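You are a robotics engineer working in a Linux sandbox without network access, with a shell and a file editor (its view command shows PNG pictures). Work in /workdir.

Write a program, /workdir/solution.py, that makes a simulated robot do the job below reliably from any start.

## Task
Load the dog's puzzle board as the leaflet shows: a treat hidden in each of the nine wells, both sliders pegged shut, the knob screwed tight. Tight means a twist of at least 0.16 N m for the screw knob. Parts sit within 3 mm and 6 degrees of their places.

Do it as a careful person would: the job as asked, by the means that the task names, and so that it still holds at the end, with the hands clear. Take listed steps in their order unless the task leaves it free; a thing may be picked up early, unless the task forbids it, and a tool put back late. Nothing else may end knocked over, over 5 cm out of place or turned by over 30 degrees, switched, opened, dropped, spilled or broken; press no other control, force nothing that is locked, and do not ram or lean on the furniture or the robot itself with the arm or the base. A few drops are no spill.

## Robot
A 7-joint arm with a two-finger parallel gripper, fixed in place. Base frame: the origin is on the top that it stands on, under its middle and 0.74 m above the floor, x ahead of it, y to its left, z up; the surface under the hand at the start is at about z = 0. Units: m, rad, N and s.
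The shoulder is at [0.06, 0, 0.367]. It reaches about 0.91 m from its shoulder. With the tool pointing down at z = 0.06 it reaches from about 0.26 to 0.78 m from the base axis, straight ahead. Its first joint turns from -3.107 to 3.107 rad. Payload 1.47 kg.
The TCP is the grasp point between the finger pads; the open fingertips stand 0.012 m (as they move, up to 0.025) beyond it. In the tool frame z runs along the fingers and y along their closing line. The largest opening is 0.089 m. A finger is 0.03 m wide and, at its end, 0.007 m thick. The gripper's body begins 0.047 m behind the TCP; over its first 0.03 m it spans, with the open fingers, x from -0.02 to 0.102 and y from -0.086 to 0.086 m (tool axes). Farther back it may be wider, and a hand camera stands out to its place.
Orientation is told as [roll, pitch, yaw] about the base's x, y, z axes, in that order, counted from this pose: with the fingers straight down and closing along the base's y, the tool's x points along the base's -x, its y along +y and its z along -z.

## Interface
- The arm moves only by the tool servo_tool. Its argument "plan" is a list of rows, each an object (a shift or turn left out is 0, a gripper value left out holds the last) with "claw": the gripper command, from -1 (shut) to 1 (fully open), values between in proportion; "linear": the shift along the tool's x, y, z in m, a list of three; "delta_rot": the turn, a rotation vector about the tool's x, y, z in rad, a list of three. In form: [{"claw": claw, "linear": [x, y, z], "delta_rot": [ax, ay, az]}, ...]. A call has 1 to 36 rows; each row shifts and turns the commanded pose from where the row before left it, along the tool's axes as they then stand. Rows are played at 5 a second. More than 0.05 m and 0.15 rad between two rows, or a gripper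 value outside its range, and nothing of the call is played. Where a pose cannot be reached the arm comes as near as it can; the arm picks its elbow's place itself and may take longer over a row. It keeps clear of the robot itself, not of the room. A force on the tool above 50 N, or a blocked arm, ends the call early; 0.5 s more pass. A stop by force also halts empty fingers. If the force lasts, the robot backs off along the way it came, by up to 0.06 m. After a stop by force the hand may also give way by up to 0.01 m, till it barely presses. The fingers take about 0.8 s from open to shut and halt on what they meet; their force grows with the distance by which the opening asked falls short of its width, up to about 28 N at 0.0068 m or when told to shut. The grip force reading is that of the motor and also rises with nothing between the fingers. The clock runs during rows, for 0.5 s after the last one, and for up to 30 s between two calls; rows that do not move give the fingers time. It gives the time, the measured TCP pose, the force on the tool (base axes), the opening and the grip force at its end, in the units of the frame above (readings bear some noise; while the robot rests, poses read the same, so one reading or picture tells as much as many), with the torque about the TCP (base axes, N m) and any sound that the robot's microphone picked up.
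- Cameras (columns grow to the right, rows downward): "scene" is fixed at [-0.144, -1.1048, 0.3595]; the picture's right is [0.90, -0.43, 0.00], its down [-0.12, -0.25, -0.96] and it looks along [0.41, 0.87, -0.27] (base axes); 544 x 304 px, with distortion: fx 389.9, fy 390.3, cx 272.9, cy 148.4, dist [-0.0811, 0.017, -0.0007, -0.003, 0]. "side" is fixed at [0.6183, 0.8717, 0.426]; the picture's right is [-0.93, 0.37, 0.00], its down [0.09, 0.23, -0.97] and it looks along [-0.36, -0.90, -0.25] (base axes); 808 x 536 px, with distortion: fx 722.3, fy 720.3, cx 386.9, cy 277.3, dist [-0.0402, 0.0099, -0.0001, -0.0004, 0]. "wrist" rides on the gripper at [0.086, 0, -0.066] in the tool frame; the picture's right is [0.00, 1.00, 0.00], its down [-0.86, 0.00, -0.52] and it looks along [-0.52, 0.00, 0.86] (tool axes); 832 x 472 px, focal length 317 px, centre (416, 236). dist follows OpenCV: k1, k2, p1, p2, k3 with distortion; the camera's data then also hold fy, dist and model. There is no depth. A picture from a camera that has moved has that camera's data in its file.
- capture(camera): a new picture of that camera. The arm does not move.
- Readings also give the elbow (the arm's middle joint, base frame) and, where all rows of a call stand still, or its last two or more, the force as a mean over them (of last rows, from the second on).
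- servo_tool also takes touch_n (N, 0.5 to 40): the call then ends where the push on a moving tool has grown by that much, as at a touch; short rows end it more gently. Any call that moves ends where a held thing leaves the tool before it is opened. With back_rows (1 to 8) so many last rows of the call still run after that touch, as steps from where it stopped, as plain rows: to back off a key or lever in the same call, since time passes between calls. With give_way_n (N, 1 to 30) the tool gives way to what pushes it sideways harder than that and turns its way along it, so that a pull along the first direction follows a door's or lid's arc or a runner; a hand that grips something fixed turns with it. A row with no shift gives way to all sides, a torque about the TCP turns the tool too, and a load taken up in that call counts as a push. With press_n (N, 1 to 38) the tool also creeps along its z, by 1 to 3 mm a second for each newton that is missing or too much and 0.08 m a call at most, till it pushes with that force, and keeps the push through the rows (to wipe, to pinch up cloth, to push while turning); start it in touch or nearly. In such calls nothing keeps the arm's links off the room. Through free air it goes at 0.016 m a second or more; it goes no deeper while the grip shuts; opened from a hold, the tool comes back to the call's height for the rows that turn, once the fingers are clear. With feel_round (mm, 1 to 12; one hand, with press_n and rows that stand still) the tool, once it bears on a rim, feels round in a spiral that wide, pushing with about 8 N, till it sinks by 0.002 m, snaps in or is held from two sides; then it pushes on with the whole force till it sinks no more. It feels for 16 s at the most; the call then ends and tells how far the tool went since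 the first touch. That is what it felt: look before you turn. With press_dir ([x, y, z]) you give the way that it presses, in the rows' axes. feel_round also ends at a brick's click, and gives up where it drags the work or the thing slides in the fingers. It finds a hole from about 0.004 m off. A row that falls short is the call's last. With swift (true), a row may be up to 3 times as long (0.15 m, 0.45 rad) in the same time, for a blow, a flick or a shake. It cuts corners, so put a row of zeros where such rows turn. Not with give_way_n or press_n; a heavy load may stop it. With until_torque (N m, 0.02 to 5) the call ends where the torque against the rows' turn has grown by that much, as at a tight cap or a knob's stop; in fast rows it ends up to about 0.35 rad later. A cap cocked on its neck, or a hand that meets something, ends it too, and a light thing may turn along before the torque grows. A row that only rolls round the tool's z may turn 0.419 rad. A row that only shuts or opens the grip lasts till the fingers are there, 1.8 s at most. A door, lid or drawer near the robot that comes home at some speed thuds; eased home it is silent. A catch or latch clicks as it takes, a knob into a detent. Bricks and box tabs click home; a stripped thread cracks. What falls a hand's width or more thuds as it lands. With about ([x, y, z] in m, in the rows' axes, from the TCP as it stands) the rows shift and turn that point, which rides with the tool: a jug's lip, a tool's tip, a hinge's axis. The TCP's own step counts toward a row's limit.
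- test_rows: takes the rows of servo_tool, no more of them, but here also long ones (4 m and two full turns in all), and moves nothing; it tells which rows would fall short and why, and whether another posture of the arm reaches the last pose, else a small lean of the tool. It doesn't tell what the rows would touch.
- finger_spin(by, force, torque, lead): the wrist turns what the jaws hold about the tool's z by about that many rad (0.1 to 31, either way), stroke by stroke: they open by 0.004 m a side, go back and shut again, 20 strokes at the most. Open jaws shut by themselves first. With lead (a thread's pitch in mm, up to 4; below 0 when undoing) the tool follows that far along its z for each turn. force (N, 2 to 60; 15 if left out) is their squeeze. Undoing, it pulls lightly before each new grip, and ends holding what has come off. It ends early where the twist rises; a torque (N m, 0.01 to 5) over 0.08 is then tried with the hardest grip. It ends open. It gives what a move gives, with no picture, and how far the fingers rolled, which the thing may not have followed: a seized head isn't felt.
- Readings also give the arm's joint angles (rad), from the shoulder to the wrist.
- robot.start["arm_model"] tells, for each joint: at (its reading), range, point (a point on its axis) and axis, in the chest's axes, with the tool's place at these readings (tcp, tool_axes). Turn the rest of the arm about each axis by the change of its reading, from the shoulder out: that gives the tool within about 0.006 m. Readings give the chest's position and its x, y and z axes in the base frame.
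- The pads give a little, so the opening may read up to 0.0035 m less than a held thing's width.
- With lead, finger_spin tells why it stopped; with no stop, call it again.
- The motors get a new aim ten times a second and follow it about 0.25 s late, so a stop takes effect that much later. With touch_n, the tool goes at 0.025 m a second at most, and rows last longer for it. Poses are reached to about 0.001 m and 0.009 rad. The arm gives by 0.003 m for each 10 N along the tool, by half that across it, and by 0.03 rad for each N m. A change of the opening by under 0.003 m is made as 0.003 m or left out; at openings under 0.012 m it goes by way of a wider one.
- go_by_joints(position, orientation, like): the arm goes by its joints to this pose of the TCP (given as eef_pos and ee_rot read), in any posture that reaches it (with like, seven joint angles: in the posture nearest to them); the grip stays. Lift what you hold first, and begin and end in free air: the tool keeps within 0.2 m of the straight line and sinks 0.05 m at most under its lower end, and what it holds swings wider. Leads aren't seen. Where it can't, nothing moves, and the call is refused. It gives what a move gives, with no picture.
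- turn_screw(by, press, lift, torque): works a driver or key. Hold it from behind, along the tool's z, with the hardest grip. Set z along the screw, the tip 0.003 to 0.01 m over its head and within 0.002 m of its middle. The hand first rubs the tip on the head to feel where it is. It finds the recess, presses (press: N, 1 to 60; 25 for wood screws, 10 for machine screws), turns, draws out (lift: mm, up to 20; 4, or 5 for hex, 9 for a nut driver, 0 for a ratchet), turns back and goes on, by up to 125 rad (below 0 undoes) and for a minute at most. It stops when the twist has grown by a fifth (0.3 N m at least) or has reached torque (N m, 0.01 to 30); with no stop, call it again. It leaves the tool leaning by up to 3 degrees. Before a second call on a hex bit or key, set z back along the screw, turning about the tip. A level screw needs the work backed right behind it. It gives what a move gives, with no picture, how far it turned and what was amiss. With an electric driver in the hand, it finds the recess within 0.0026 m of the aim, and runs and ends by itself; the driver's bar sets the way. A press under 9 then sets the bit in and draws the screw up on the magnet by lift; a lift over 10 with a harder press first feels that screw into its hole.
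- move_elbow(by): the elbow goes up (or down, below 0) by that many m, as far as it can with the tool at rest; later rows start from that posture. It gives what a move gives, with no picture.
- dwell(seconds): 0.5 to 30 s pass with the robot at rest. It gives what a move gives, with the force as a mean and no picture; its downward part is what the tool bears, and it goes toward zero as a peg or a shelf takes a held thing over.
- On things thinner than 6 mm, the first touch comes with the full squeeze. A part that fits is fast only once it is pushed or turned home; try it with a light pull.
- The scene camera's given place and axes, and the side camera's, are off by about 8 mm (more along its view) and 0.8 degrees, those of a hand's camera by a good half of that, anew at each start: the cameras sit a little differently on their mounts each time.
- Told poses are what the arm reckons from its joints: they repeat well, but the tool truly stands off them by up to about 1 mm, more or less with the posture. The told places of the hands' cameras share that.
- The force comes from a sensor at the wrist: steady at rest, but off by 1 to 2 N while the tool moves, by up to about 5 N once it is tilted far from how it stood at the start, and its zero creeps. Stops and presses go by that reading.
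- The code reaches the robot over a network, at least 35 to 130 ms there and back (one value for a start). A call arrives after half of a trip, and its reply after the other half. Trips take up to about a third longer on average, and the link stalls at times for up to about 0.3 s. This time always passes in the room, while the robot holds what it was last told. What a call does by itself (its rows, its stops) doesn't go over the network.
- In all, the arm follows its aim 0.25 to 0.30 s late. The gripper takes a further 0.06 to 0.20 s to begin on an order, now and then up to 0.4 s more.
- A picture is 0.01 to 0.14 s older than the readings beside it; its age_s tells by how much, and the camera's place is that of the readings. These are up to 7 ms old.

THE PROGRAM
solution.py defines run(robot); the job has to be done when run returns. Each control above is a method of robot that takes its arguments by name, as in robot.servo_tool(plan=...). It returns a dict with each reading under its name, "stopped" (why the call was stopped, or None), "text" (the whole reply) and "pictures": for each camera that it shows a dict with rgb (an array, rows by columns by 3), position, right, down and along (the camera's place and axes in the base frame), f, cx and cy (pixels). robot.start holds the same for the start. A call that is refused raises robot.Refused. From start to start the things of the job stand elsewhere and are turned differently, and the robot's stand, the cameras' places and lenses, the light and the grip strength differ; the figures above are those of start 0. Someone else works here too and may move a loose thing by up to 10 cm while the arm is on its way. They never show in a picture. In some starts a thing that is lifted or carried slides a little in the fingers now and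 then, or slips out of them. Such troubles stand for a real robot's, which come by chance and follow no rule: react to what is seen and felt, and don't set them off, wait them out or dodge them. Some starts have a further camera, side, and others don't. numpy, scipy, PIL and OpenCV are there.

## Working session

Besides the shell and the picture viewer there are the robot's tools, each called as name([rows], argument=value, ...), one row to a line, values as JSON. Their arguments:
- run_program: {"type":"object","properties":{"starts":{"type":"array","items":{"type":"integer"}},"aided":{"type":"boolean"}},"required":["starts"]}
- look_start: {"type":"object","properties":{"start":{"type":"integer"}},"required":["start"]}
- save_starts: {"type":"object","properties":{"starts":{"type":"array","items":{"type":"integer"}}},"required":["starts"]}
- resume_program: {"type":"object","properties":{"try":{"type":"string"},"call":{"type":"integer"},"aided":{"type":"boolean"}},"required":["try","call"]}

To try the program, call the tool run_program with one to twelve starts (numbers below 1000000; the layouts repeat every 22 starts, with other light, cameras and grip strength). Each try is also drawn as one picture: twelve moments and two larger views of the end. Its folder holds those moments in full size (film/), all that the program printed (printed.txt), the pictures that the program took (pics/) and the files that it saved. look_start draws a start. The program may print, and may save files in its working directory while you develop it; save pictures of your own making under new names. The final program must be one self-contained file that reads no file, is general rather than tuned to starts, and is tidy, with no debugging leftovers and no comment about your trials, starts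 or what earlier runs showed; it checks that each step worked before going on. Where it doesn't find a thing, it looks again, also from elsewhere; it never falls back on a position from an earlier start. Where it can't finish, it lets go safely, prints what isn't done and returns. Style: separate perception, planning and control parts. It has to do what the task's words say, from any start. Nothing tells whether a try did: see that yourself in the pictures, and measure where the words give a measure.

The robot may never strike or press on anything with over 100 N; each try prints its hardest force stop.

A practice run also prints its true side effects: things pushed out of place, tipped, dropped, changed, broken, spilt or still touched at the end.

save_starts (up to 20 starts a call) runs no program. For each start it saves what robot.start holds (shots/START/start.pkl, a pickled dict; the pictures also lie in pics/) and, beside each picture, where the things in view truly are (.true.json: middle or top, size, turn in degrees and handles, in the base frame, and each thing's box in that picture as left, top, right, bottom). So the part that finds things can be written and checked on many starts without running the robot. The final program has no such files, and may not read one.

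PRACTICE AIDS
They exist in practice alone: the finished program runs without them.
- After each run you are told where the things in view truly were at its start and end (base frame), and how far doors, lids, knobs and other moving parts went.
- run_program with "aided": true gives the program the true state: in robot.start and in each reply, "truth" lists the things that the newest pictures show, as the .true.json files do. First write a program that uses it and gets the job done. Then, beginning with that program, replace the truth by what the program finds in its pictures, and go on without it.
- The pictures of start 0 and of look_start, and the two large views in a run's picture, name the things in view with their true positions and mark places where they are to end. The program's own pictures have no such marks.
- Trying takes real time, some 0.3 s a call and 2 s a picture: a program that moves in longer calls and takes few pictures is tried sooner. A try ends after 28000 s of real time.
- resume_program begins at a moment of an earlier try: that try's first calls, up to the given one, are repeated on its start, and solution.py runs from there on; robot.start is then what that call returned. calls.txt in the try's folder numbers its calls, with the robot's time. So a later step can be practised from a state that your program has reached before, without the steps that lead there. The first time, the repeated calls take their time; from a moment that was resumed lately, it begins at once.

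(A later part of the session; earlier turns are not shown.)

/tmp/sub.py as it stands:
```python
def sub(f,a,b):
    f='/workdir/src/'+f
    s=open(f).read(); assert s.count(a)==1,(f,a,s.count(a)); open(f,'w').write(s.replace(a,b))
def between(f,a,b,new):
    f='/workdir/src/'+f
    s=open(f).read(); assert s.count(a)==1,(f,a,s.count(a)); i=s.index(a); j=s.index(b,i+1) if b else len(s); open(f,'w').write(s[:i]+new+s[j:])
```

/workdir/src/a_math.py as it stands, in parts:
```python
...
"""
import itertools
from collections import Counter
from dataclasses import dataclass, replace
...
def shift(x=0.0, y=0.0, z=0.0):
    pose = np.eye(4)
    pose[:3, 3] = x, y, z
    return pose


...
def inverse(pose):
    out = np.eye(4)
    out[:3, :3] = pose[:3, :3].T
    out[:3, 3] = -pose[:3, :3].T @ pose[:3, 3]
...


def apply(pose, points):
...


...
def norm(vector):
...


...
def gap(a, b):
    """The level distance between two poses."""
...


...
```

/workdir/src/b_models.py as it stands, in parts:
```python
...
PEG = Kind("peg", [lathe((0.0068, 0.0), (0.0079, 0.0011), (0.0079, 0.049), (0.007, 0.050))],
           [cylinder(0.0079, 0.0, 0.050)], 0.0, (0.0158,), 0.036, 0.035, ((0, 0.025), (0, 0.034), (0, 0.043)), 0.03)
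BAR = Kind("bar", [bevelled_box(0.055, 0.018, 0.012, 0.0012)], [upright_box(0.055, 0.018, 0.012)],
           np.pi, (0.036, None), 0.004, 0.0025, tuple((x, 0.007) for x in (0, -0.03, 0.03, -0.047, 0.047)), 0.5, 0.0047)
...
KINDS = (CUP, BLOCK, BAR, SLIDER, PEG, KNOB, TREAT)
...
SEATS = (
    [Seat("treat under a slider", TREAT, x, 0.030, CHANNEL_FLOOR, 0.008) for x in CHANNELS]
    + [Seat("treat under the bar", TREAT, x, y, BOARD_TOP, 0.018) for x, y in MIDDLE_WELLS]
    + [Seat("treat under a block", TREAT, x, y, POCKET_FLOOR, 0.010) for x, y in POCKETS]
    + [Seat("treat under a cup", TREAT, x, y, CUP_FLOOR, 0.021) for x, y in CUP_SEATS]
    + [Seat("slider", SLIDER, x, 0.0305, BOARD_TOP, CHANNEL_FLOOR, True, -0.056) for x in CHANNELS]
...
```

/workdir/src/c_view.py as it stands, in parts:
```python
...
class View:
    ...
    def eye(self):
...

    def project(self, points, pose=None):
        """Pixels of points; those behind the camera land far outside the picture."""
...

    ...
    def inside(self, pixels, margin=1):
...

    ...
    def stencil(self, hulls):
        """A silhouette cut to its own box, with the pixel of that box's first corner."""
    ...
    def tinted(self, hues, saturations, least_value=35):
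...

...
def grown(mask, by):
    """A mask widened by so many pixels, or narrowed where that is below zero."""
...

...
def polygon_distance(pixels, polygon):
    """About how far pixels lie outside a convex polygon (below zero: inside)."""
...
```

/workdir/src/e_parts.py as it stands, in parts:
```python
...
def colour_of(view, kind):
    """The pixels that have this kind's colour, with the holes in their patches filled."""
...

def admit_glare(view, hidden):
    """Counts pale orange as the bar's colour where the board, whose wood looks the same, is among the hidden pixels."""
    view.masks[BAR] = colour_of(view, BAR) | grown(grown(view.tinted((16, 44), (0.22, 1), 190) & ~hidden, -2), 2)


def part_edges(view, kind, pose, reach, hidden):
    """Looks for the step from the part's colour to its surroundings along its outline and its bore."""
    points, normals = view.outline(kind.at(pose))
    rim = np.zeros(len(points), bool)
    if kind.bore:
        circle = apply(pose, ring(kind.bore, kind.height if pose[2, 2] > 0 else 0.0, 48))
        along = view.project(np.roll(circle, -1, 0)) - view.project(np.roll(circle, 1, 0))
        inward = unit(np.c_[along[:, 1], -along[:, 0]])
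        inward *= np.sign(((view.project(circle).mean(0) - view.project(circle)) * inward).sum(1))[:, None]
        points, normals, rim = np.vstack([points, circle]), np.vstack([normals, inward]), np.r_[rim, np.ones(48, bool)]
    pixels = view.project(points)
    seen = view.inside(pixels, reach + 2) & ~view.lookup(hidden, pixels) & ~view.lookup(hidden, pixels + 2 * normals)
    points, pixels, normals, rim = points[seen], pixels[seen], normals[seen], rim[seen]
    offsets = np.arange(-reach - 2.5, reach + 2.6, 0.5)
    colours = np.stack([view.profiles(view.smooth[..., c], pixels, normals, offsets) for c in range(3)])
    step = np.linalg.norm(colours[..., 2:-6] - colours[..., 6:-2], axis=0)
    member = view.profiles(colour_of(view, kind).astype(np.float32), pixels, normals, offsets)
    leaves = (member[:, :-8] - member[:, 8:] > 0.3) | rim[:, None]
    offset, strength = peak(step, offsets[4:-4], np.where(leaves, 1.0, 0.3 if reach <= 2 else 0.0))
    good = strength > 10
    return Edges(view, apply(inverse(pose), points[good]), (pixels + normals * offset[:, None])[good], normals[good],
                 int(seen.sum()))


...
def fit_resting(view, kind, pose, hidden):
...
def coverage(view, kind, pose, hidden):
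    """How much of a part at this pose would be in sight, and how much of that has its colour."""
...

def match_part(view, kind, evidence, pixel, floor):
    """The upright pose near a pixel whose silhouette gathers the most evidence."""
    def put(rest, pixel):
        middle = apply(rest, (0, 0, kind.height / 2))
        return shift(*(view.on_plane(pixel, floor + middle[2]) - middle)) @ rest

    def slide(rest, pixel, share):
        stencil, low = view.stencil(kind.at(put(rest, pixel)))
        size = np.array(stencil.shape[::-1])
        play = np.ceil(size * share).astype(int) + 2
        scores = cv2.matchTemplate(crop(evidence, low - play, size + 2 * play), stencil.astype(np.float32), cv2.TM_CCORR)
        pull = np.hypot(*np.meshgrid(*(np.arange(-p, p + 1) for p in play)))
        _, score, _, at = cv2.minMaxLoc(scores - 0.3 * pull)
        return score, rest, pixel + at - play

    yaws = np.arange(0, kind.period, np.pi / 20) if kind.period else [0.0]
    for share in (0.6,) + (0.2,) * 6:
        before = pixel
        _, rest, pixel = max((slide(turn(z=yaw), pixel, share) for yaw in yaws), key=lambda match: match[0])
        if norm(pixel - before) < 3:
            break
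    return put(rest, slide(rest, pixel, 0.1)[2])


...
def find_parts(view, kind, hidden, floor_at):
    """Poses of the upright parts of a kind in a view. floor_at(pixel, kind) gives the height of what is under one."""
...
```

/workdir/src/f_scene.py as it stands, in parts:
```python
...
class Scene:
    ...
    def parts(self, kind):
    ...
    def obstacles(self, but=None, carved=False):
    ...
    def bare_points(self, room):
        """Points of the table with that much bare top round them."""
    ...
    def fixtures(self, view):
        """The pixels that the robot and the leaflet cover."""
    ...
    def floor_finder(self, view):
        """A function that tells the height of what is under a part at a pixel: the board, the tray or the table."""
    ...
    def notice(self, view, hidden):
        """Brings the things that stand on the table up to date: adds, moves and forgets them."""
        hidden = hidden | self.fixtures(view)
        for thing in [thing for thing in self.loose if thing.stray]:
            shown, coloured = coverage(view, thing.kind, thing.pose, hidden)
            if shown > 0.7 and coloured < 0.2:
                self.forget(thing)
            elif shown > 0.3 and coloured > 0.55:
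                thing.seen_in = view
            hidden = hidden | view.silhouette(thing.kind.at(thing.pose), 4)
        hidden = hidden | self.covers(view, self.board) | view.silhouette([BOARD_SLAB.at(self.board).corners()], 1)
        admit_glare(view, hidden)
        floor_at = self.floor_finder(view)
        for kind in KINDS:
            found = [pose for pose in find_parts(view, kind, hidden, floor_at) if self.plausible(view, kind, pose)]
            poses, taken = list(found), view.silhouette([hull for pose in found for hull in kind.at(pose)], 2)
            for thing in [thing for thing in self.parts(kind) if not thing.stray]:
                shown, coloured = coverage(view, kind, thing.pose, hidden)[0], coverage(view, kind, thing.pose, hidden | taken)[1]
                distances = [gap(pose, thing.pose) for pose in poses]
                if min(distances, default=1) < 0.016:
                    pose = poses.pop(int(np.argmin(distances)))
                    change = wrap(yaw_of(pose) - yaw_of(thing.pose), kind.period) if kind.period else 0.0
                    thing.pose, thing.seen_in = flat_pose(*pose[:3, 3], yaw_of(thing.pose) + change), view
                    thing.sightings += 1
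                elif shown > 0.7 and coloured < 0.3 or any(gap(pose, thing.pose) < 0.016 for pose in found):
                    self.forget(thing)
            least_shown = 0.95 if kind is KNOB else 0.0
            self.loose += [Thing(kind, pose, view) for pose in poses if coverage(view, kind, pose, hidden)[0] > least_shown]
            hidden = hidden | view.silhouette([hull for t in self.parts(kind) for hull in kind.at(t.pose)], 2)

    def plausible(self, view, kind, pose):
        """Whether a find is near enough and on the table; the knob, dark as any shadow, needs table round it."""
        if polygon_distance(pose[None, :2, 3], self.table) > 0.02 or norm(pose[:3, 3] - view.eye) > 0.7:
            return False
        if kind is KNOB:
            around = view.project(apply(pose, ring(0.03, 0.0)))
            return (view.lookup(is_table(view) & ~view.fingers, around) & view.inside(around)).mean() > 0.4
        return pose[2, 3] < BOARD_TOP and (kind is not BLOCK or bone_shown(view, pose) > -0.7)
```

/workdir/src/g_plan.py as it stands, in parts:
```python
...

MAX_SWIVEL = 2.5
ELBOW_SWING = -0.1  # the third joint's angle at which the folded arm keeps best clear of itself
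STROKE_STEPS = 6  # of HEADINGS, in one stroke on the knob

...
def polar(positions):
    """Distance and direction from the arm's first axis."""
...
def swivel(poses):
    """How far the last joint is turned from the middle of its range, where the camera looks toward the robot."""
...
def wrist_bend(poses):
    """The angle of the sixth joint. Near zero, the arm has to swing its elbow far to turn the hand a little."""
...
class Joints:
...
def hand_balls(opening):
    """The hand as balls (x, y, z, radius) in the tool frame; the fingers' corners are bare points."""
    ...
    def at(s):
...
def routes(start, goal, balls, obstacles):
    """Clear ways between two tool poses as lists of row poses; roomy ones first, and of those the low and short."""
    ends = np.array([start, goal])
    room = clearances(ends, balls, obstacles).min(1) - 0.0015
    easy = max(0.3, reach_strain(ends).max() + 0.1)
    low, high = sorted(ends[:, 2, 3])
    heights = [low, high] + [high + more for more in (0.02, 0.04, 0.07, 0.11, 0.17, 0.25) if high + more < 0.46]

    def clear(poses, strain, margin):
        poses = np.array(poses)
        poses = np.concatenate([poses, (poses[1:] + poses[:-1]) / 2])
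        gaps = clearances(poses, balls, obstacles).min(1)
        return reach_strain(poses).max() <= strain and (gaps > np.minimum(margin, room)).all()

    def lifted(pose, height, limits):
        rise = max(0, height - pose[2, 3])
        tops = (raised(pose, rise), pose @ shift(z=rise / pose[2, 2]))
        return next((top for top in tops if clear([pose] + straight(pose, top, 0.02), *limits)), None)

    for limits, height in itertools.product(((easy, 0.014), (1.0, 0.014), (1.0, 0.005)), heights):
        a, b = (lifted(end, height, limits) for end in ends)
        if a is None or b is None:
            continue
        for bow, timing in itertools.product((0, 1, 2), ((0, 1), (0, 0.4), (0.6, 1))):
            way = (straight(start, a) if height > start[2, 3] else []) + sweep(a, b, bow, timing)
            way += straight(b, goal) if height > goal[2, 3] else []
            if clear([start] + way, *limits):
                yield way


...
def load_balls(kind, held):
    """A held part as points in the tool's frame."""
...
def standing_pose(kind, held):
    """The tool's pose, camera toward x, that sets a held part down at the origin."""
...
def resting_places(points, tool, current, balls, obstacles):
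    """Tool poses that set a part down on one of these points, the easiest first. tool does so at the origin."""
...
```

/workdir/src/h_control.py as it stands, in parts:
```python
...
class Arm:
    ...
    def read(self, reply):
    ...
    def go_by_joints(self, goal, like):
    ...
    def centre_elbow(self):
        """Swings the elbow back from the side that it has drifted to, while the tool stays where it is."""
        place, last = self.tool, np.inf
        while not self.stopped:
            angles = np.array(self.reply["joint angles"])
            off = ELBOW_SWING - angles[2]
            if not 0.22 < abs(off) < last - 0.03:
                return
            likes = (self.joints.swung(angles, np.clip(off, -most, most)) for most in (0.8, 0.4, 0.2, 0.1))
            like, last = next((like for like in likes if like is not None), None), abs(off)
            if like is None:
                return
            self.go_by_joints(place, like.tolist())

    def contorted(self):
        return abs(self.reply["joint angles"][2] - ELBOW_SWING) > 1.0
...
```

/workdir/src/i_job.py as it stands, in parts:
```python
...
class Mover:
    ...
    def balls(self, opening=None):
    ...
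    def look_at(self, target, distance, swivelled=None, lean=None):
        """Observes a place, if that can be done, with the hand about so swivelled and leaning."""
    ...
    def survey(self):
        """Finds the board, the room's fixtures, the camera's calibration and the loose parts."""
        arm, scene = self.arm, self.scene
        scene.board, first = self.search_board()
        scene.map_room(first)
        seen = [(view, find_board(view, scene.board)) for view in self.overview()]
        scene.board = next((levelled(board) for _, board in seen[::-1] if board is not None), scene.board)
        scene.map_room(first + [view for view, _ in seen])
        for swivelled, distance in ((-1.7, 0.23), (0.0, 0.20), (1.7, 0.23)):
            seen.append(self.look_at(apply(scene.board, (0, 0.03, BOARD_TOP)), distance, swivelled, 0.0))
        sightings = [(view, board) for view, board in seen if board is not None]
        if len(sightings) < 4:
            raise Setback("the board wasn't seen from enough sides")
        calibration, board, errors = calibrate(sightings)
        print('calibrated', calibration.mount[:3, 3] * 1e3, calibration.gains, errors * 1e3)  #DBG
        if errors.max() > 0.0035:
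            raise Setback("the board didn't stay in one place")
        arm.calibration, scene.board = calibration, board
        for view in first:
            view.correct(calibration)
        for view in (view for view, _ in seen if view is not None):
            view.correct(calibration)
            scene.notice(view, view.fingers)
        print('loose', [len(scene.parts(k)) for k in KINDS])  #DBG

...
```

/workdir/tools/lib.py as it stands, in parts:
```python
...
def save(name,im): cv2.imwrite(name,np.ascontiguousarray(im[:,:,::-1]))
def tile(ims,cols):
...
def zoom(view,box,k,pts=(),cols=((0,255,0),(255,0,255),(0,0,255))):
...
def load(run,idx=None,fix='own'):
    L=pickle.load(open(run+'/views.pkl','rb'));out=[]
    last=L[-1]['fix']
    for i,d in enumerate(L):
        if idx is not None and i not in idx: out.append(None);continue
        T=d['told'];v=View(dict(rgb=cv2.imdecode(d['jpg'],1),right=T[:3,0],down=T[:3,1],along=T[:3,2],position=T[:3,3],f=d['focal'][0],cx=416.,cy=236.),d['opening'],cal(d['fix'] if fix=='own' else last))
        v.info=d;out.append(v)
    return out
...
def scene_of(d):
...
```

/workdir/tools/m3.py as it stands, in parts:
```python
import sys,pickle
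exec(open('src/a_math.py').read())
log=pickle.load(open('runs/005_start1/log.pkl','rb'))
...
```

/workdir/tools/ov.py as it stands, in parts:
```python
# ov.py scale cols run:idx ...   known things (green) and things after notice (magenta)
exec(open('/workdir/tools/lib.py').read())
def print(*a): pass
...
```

View /tmp/a.png

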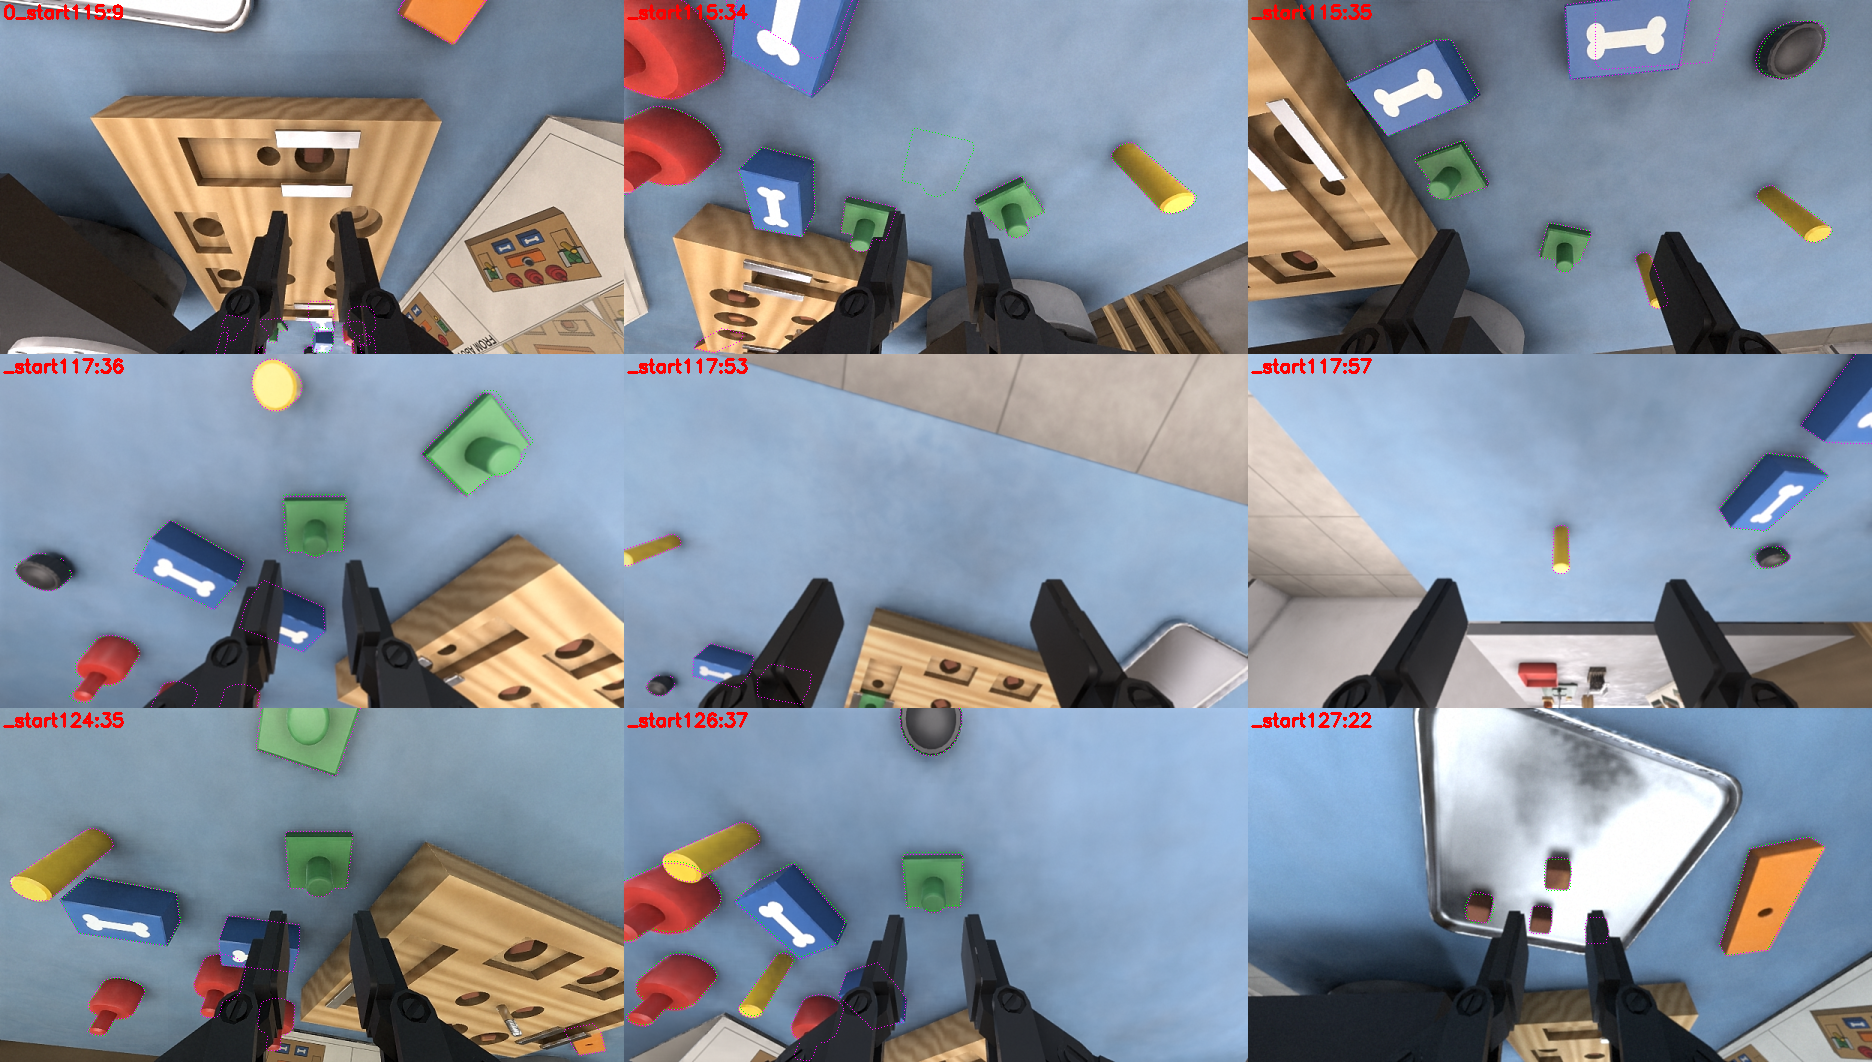

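```bash
cd /workdir && cat > /tmp/c1.py <<'E'
exec(open('/workdir/tools/lib.py').read())
for r in sorted(sum([glob.glob('runs/'+a) for a in sys.argv[1:]],[])):
    L=pickle.load(open(r+'/views.pkl','rb'));last=None;out=[]
    for i,d in enumerate(L):
        st=d['state']
        if d['fix'] is None: continue
        c=Counter(KINDS[k].name for k,*_ in st['loose'])
        for k in st['filled']: c[SEATS[k].kind.name]+=1
        if st['load']: c[KINDS[st['load'][0]].name]+=1
        c.subtract(Counter(s.kind.name for s in SEATS)); c={k:v for k,v in c.items() if v}
        if c!=last: out.append(f"{i}:"+''.join(f'{k}{v:+d}' for k,v in c.items()))
        last=c
    print(r[5:],' '.join(out))
E
python3 /tmp/c1.py '019_*' '020_*'
```

```text
019_start11 7: 13:treat+1 19:
019_start15 7: 26:peg+1 27:peg+1treat-1 28:treat-1 31: 73:treat-1 74:
019_start6 7:peg-1 12:
020_start110 7: 40:slider-1 41: 50:slider-1 59: 66:peg-1 68:
020_start111 7:peg-1 13: 21:peg+1 35:
020_start113 7:
020_start115 7: 10:block+1 62:
020_start117 7:peg-2 37:peg-1 54: 55:peg-1 58: 64:bar-1
020_start118 7:
020_start119 7:
020_start122 7:
020_start124 7:peg-1 36:
020_start126 7:peg-1 38:
020_start127 7: 27:treat-1 28: 59:block-1 63: 65:block-1 66:
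020_start128 7:
```

```bash
cd /workdir && cat > /tmp/c2.py <<'E'
exec(open('/workdir/tools/lib.py').read())
ims=[]
for run in ('020_start117','020_start124','020_start126','020_start111'):
    V=load('runs/'+run,range(8),'last'); s=scene_of(V[7].info['state']); 
    L=pickle.load(open('runs/'+run+'/views.pkl','rb'))
    pegs={}
    for d in L:
        for k,p,*m in d['state']['loose']:
            if KINDS[k] is PEG: pegs[tuple((p[:2,3]/.03).round())]=p
    print(run,[p[:2,3].round(3) for p in pegs.values()],'known',[t.pose[:2,3].round(3) for t in s.parts(PEG)])
    for p in pegs.values():
        if any(gap(p,t.pose)<.02 for t in s.parts(PEG)): continue
        for i in range(7):
            v=V[i]; u=v.project(apply(p,(0,0,.025)))
            if v.inside(u):
                hid=s.fixtures(v)
                print('  ',i,u.round(),round(norm(v.eye-p[:3,3]),2),np.round(coverage(v,PEG,p,hid),2),round(fit_resting(v,PEG,p,hid)[1],2),[q[:2,3].round(3) for q in find_parts(v,PEG,hid,s.floor_finder(v))], polygon_distance(p[None,:2,3],s.table).round(3))
                if len(ims)<12: ims.append(zoom(v,(u[0]-50,u[1]-50,u[0]+50,u[1]+50),2.5))
    ims2=[cv2.resize(V[i].rgb,None,fx=.55,fy=.55) for i in range(4)]
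    if run=='020_start117': ov=ims2
    else: ov+=ims2
save('/tmp/a.png',tile(ov,4))
E
python3 /tmp/c2.py
```

```text
020_start117 [array([ 0.685, -0.418]), array([ 0.746, -0.457])] known []
   0 [  1. 163.] 0.77 [0.49 0.87] 1.0 [] [-0.239]
   3 [506. 153.] 0.52 [1.   0.44] 1.0 [] [-0.239]
   4 [168. 399.] 0.5 [0.06 0.96] 0.0 [] [-0.239]
   3 [514. 104.] 0.54 [1.  0.5] 1.0 [] [-0.168]
   4 [126. 415.] 0.56 [0. 0.] 0.0 [] [-0.168]
020_start124 [array([ 0.704, -0.479]), array([ 0.729, -0.318])] known [array([ 0.703, -0.479])]
   2 [334.  21.] 0.54 [1.   0.66] 1.0 [array([ 0.73 , -0.316])] [-0.241]
   3 [464. 153.] 0.51 [1.   0.25] 0.0 [array([ 0.703, -0.479])] [-0.241]
   4 [155. 390.] 0.48 [0.3  0.95] 1.0 [] [-0.241]
020_start126 [array([ 0.334, -0.564]), array([ 0.274, -0.664])] known [array([ 0.334, -0.562])]
   0 [785. 185.] 0.74 [1.  0.8] 0.93 [array([ 0.335, -0.564]), array([ 0.275, -0.666])] [-0.236]
   1 [797. 335.] 0.92 [1.   0.71] 0.87 [array([ 0.335, -0.562]), array([ 0.275, -0.664])] [-0.236]
   2 [639.  43.] 0.6 [1.   0.89] 1.0 [array([ 0.274, -0.664]), array([ 0.335, -0.562])] [-0.236]
   3 [502. 194.] 0.52 [1.   0.29] 0.0 [array([ 0.334, -0.562])] [-0.236]
   6 [565. 455.] 0.58 [0.28 0.56] 0.0 [] [-0.236]
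020_start111 [array([ 0.162, -0.374]), array([ 0.175, -0.331]), array([ 0.168, -0.355])] known [array([ 0.162, -0.373])]
   2 [603. 385.] 0.72 [0.13 1.  ] 1.0 [] [-0.264]
   3 [522. 316.] 0.57 [0.37 0.88] 1.0 [array([ 0.163, -0.373])] [-0.264]
   5 [713. 437.] 0.55 [0.48 0.99] 0.97 [array([ 0.162, -0.373])] [-0.264]
   6 [117. 424.] 0.58 [0. 0.] 0.0 [] [-0.264]
```

View /tmp/a.png

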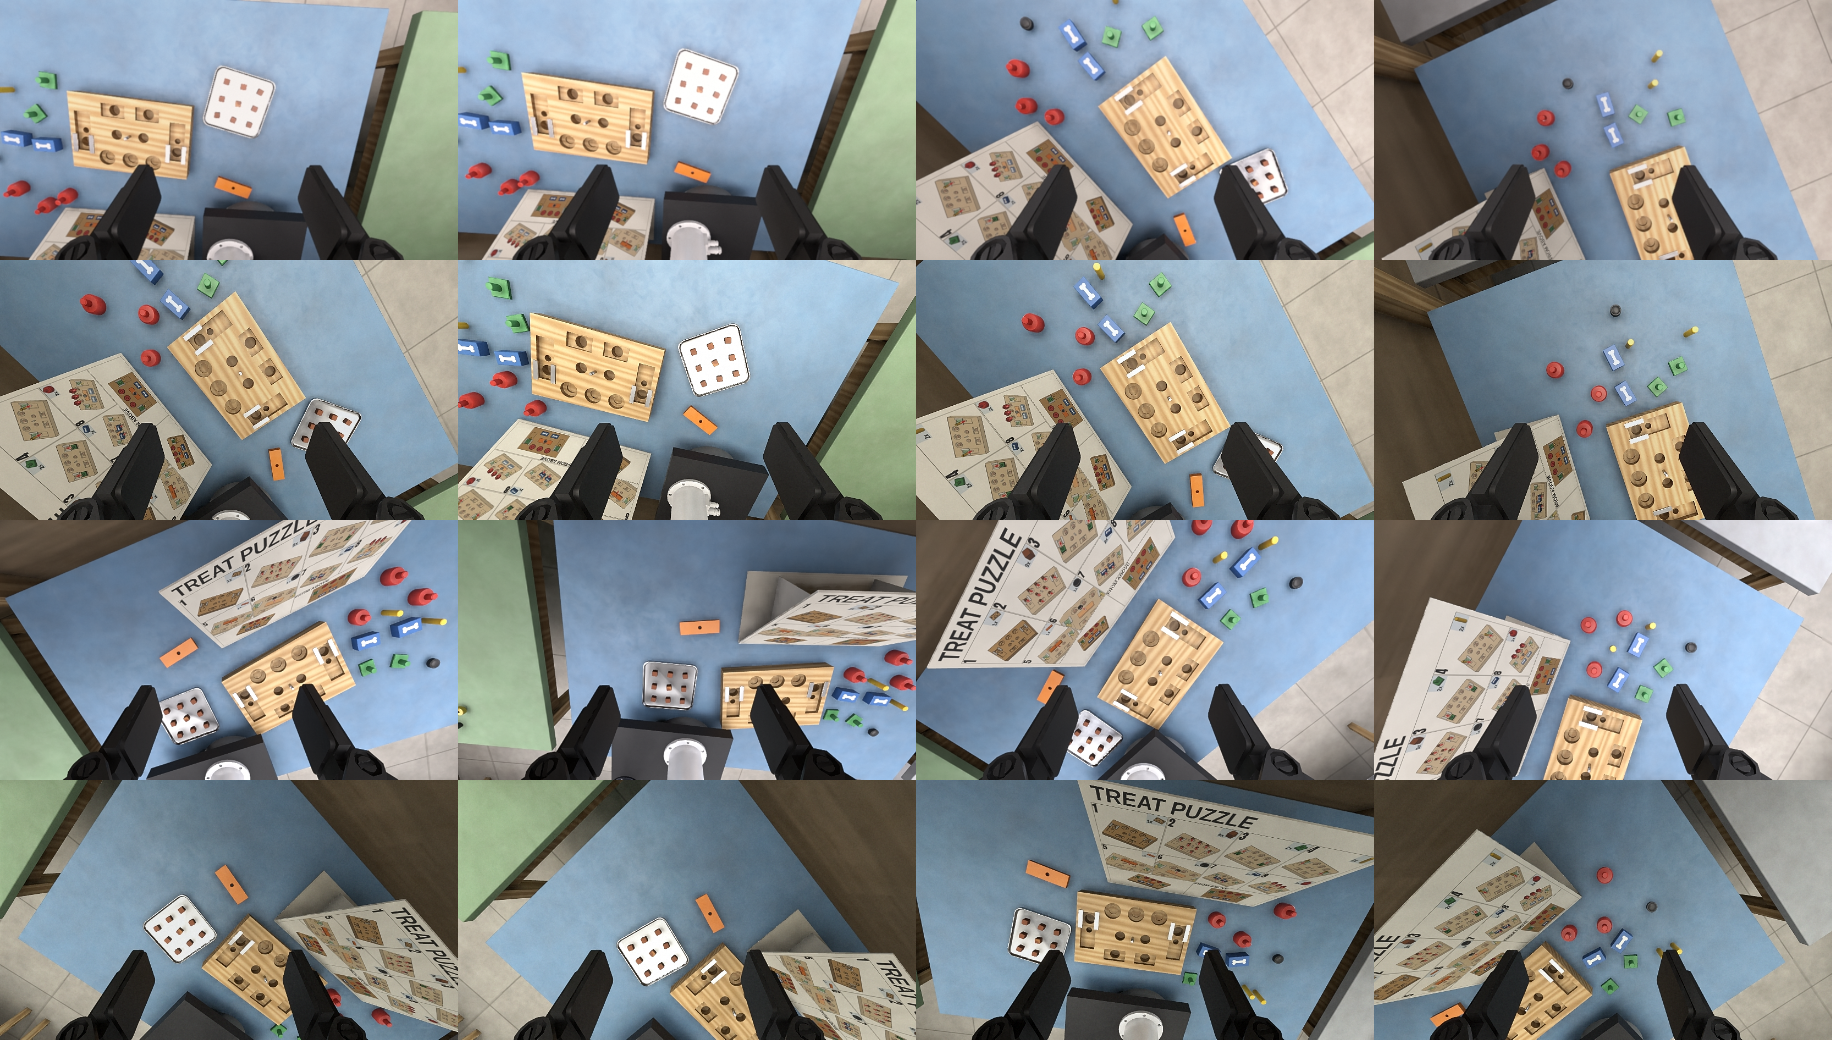

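```bash
cd /workdir && cat > /tmp/e2.py <<'E'
exec(open('/tmp/sub.py').read())
between('e_parts.py','def admit_glare(','def part_edges(','''def admit_glare(view, hidden):
    """Lets pale orange and yellow count as a glaring bar or peg. The board, which looks alike, has to be hidden."""
    for kind, hues in ((BAR, (16, 44)), (PEG, (44, 70))):
        pale = view.tinted(hues, (0.22, 1), 170) & ~hidden
        view.masks[kind] = colour_of(view, kind) | grown(grown(pale, -2), 2)


''')
sub('f_scene.py','''                shown, coloured = coverage(view, kind, thing.pose, hidden)[0], coverage(view, kind, thing.pose, hidden | taken)[1]
                distances''','''                distances''')
sub('f_scene.py','''                elif shown > 0.7 and coloured < 0.3 or any(gap(pose, thing.pose) < 0.016 for pose in found):
''','''                elif is_gone(view, thing, hidden, taken) or any(gap(pose, thing.pose) < 0.016 for pose in found):
''')
sub('e_parts.py','''def match_part(''','''def is_gone(view, thing, hidden, taken):
    """Whether a thing's place is well in sight and, but for the pixels taken by other finds, lacks its colour."""
    kind, pose = thing.kind, thing.pose
    return (view.stencil(kind.at(pose))[0].sum() > 300 and coverage(view, kind, pose, hidden)[0] > 0.7
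            and coverage(view, kind, pose, hidden | taken)[1] < 0.3)


def match_part(''')
sub('f_scene.py','''        """Whether a find is near enough and on the table; the knob, dark as any shadow, needs table round it."""
        if polygon_distance(pose[None, :2, 3], self.table) > 0.02 or norm(pose[:3, 3] - view.eye) > 0.7:
''','''        """Whether a find is on the table, near and not seen too flatly. The knob, dark as a shadow, needs table round it."""
        if polygon_distance(pose[None, :2, 3], self.table) > 0.02 or norm(pose[:3, 3] - view.eye) > min(0.7, 2.5 * view.eye[2]):
''')
sub('h_control.py','''            if like is None:
                return
            self.go_by_joints(place, like.tolist())
''','''            if like is None:
                return
            with contextlib.suppress(self.robot.Refused):
                self.go_by_joints(place, like.tolist())
''')
sub('a_math.py','import itertools\n','import contextlib\nimport itertools\n')
sub('g_plan.py','''    heights = [low, high] + [high + more for more in (0.02, 0.04, 0.07, 0.11, 0.17, 0.25) if high + more < 0.46]
''','''    heights = [low, high] + [high + more for more in (0.02, 0.04, 0.07, 0.11, 0.17, 0.25) if high + more < 0.46]
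    hang = max(end[2, 3] - (apply(end, balls[:, :3])[:, 2] - balls[:, 3]).min() for end in ends)
    heights.sort(key=lambda height: height - hang < OVER_PARTS)
''')
sub('g_plan.py','''MAX_SWIVEL = 2.5
''','''MAX_SWIVEL = 2.5
OVER_PARTS = 0.056  # above this, a way is clear even of parts that weren't seen or have been moved
''')
sub('i_job.py','''            scene.notice(view, view.fingers)
        print('loose\'''','''            scene.notice(view, view.fingers)
        for side in (1, -1):
            places = [t.pose[:3, 3] for t in scene.loose if side * apply(inverse(board), t.pose[:3, 3])[0] > 0]
            if places:
                self.look_at(np.mean(places, axis=0), 0.3, lean=0.0)
        print('loose\'''')
E
python3 /tmp/e2.py; cat > /tmp/c3.py <<'E'
exec(open('/workdir/tools/lib.py').read())
import builtins
pr=builtins.print
def print(*a): pass
for r in sorted(sum([glob.glob('runs/'+a) for a in sys.argv[1:]],[])):
    V=load(r,range(8),'last'); n=next(i for i in range(8) if V[i].info['fix'] is not None) if any(V[i].info['fix'] is not None for i in range(8)) else 8
    s=scene_of(V[7].info['state']); s.loose=[]
    for v in V[1:n]: s.notice(v,v.fingers)
    pr(r,[len(s.parts(k)) for k in KINDS])
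E
python3 /tmp/c3.py '019_*' '020_*'; cat > /tmp/rp.py <<'E'
exec(open('/workdir/tools/lib.py').read())
ims=[]
for run,n in (('020_start124',302),('020_start124',330),('020_start117',329),('020_start110',402)):
    S=pickle.load(open(f'runs/{run}/states.pkl','rb'));d=S[n];s=scene_of(d)
    kind,held,op=KINDS[d['load'][0]],*d['load'][1:]
    pts=s.bare_points(0.075); print(run,kind.name,len(pts),np.histogram(polar(pts)[0],np.arange(.1,1,.1))[0])
    tool=standing_pose(kind,held); balls=np.vstack([hand_balls(op),load_balls(kind,held)])
    pl=resting_places(pts,tool,shift(*d['eef']),balls,s.obstacles())
    print([ (round(polar(p[:3,3])[0],2),round(swivel(p),1),round(wrist_bend(p[None])[0],2)) for p in pl[:6]])
E
python3 /tmp/rp.py
```

```text
runs/019_start11 [3, 2, 1, 2, 2, 1, 9]
runs/019_start15 [3, 2, 1, 2, 2, 1, 9]
runs/019_start6 [3, 2, 1, 2, 1, 1, 9]
runs/020_start110 [3, 2, 1, 2, 2, 1, 9]
runs/020_start111 [3, 2, 1, 2, 1, 1, 9]
runs/020_start113 [3, 2, 1, 2, 2, 1, 9]
runs/020_start115 [3, 2, 1, 2, 2, 1, 9]
runs/020_start117 [3, 2, 1, 2, 2, 1, 9]
runs/020_start118 [3, 2, 1, 2, 2, 1, 9]
runs/020_start119 [3, 2, 1, 2, 2, 1, 9]
runs/020_start122 [3, 2, 1, 2, 2, 1, 9]
runs/020_start124 [3, 2, 1, 2, 2, 1, 9]
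runs/020_start126 [3, 2, 1, 2, 2, 1, 9]
runs/020_start127 [3, 2, 1, 2, 2, 1, 9]
runs/020_start128 [3, 2, 1, 2, 2, 1, 9]
020_start124 knob 192 [ 0  7  9 18 52 25 33 45]
[(np.float64(0.78), np.float64(0.7), np.float64(0.19)), (np.float64(0.78), np.float64(-0.7), np.float64(0.19)), (np.float64(0.78), np.float64(-0.7), np.float64(0.19)), (np.float64(0.78), np.float64(0.7), np.float64(0.19)), (np.float64(0.77), np.float64(0.7), np.float64(0.16)), (np.float64(0.78), np.float64(0.7), np.float64(0.21))]
020_start124 knob 192 [ 0  7  9 18 52 25 33 45]
[(np.float64(0.78), np.float64(0.0), np.float64(0.24)), (np.float64(0.79), np.float64(0.0), np.float64(0.27)), (np.float64(0.77), np.float64(0.0), np.float64(0.21)), (np.float64(0.76), np.float64(0.0), np.float64(0.17)), (np.float64(0.76), np.float64(0.0), np.float64(0.18)), (np.float64(0.76), np.float64(0.0), np.float64(0.18))]
020_start117 bar 166 [ 0  6 11 15 32 22 31 48]
[(np.float64(0.77), np.float64(0.7), np.float64(0.2)), (np.float64(0.77), np.float64(-0.7), np.float64(0.2)), (np.float64(0.77), np.float64(0.7), np.float64(0.18)), (np.float64(0.77), np.float64(-0.7), np.float64(0.18)), (np.float64(0.77), np.float64(0.7), np.float64(0.18)), (np.float64(0.77), np.float64(-0.7), np.float64(0.18))]
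020_start110 peg 203 [ 0  7 20 33 42 20 29 45]
[(np.float64(0.54), np.float64(0.0), np.float64(-1.29)), (np.float64(0.54), np.float64(0.0), np.float64(-1.29)), (np.float64(0.54), np.float64(0.0), np.float64(-1.28)), (np.float64(0.54), np.float64(0.0), np.float64(-1.27)), (np.float64(0.51), np.float64(0.0), np.float64(-1.37)), (np.float64(0.51), np.float64(0.0), np.float64(-1.37))]
```

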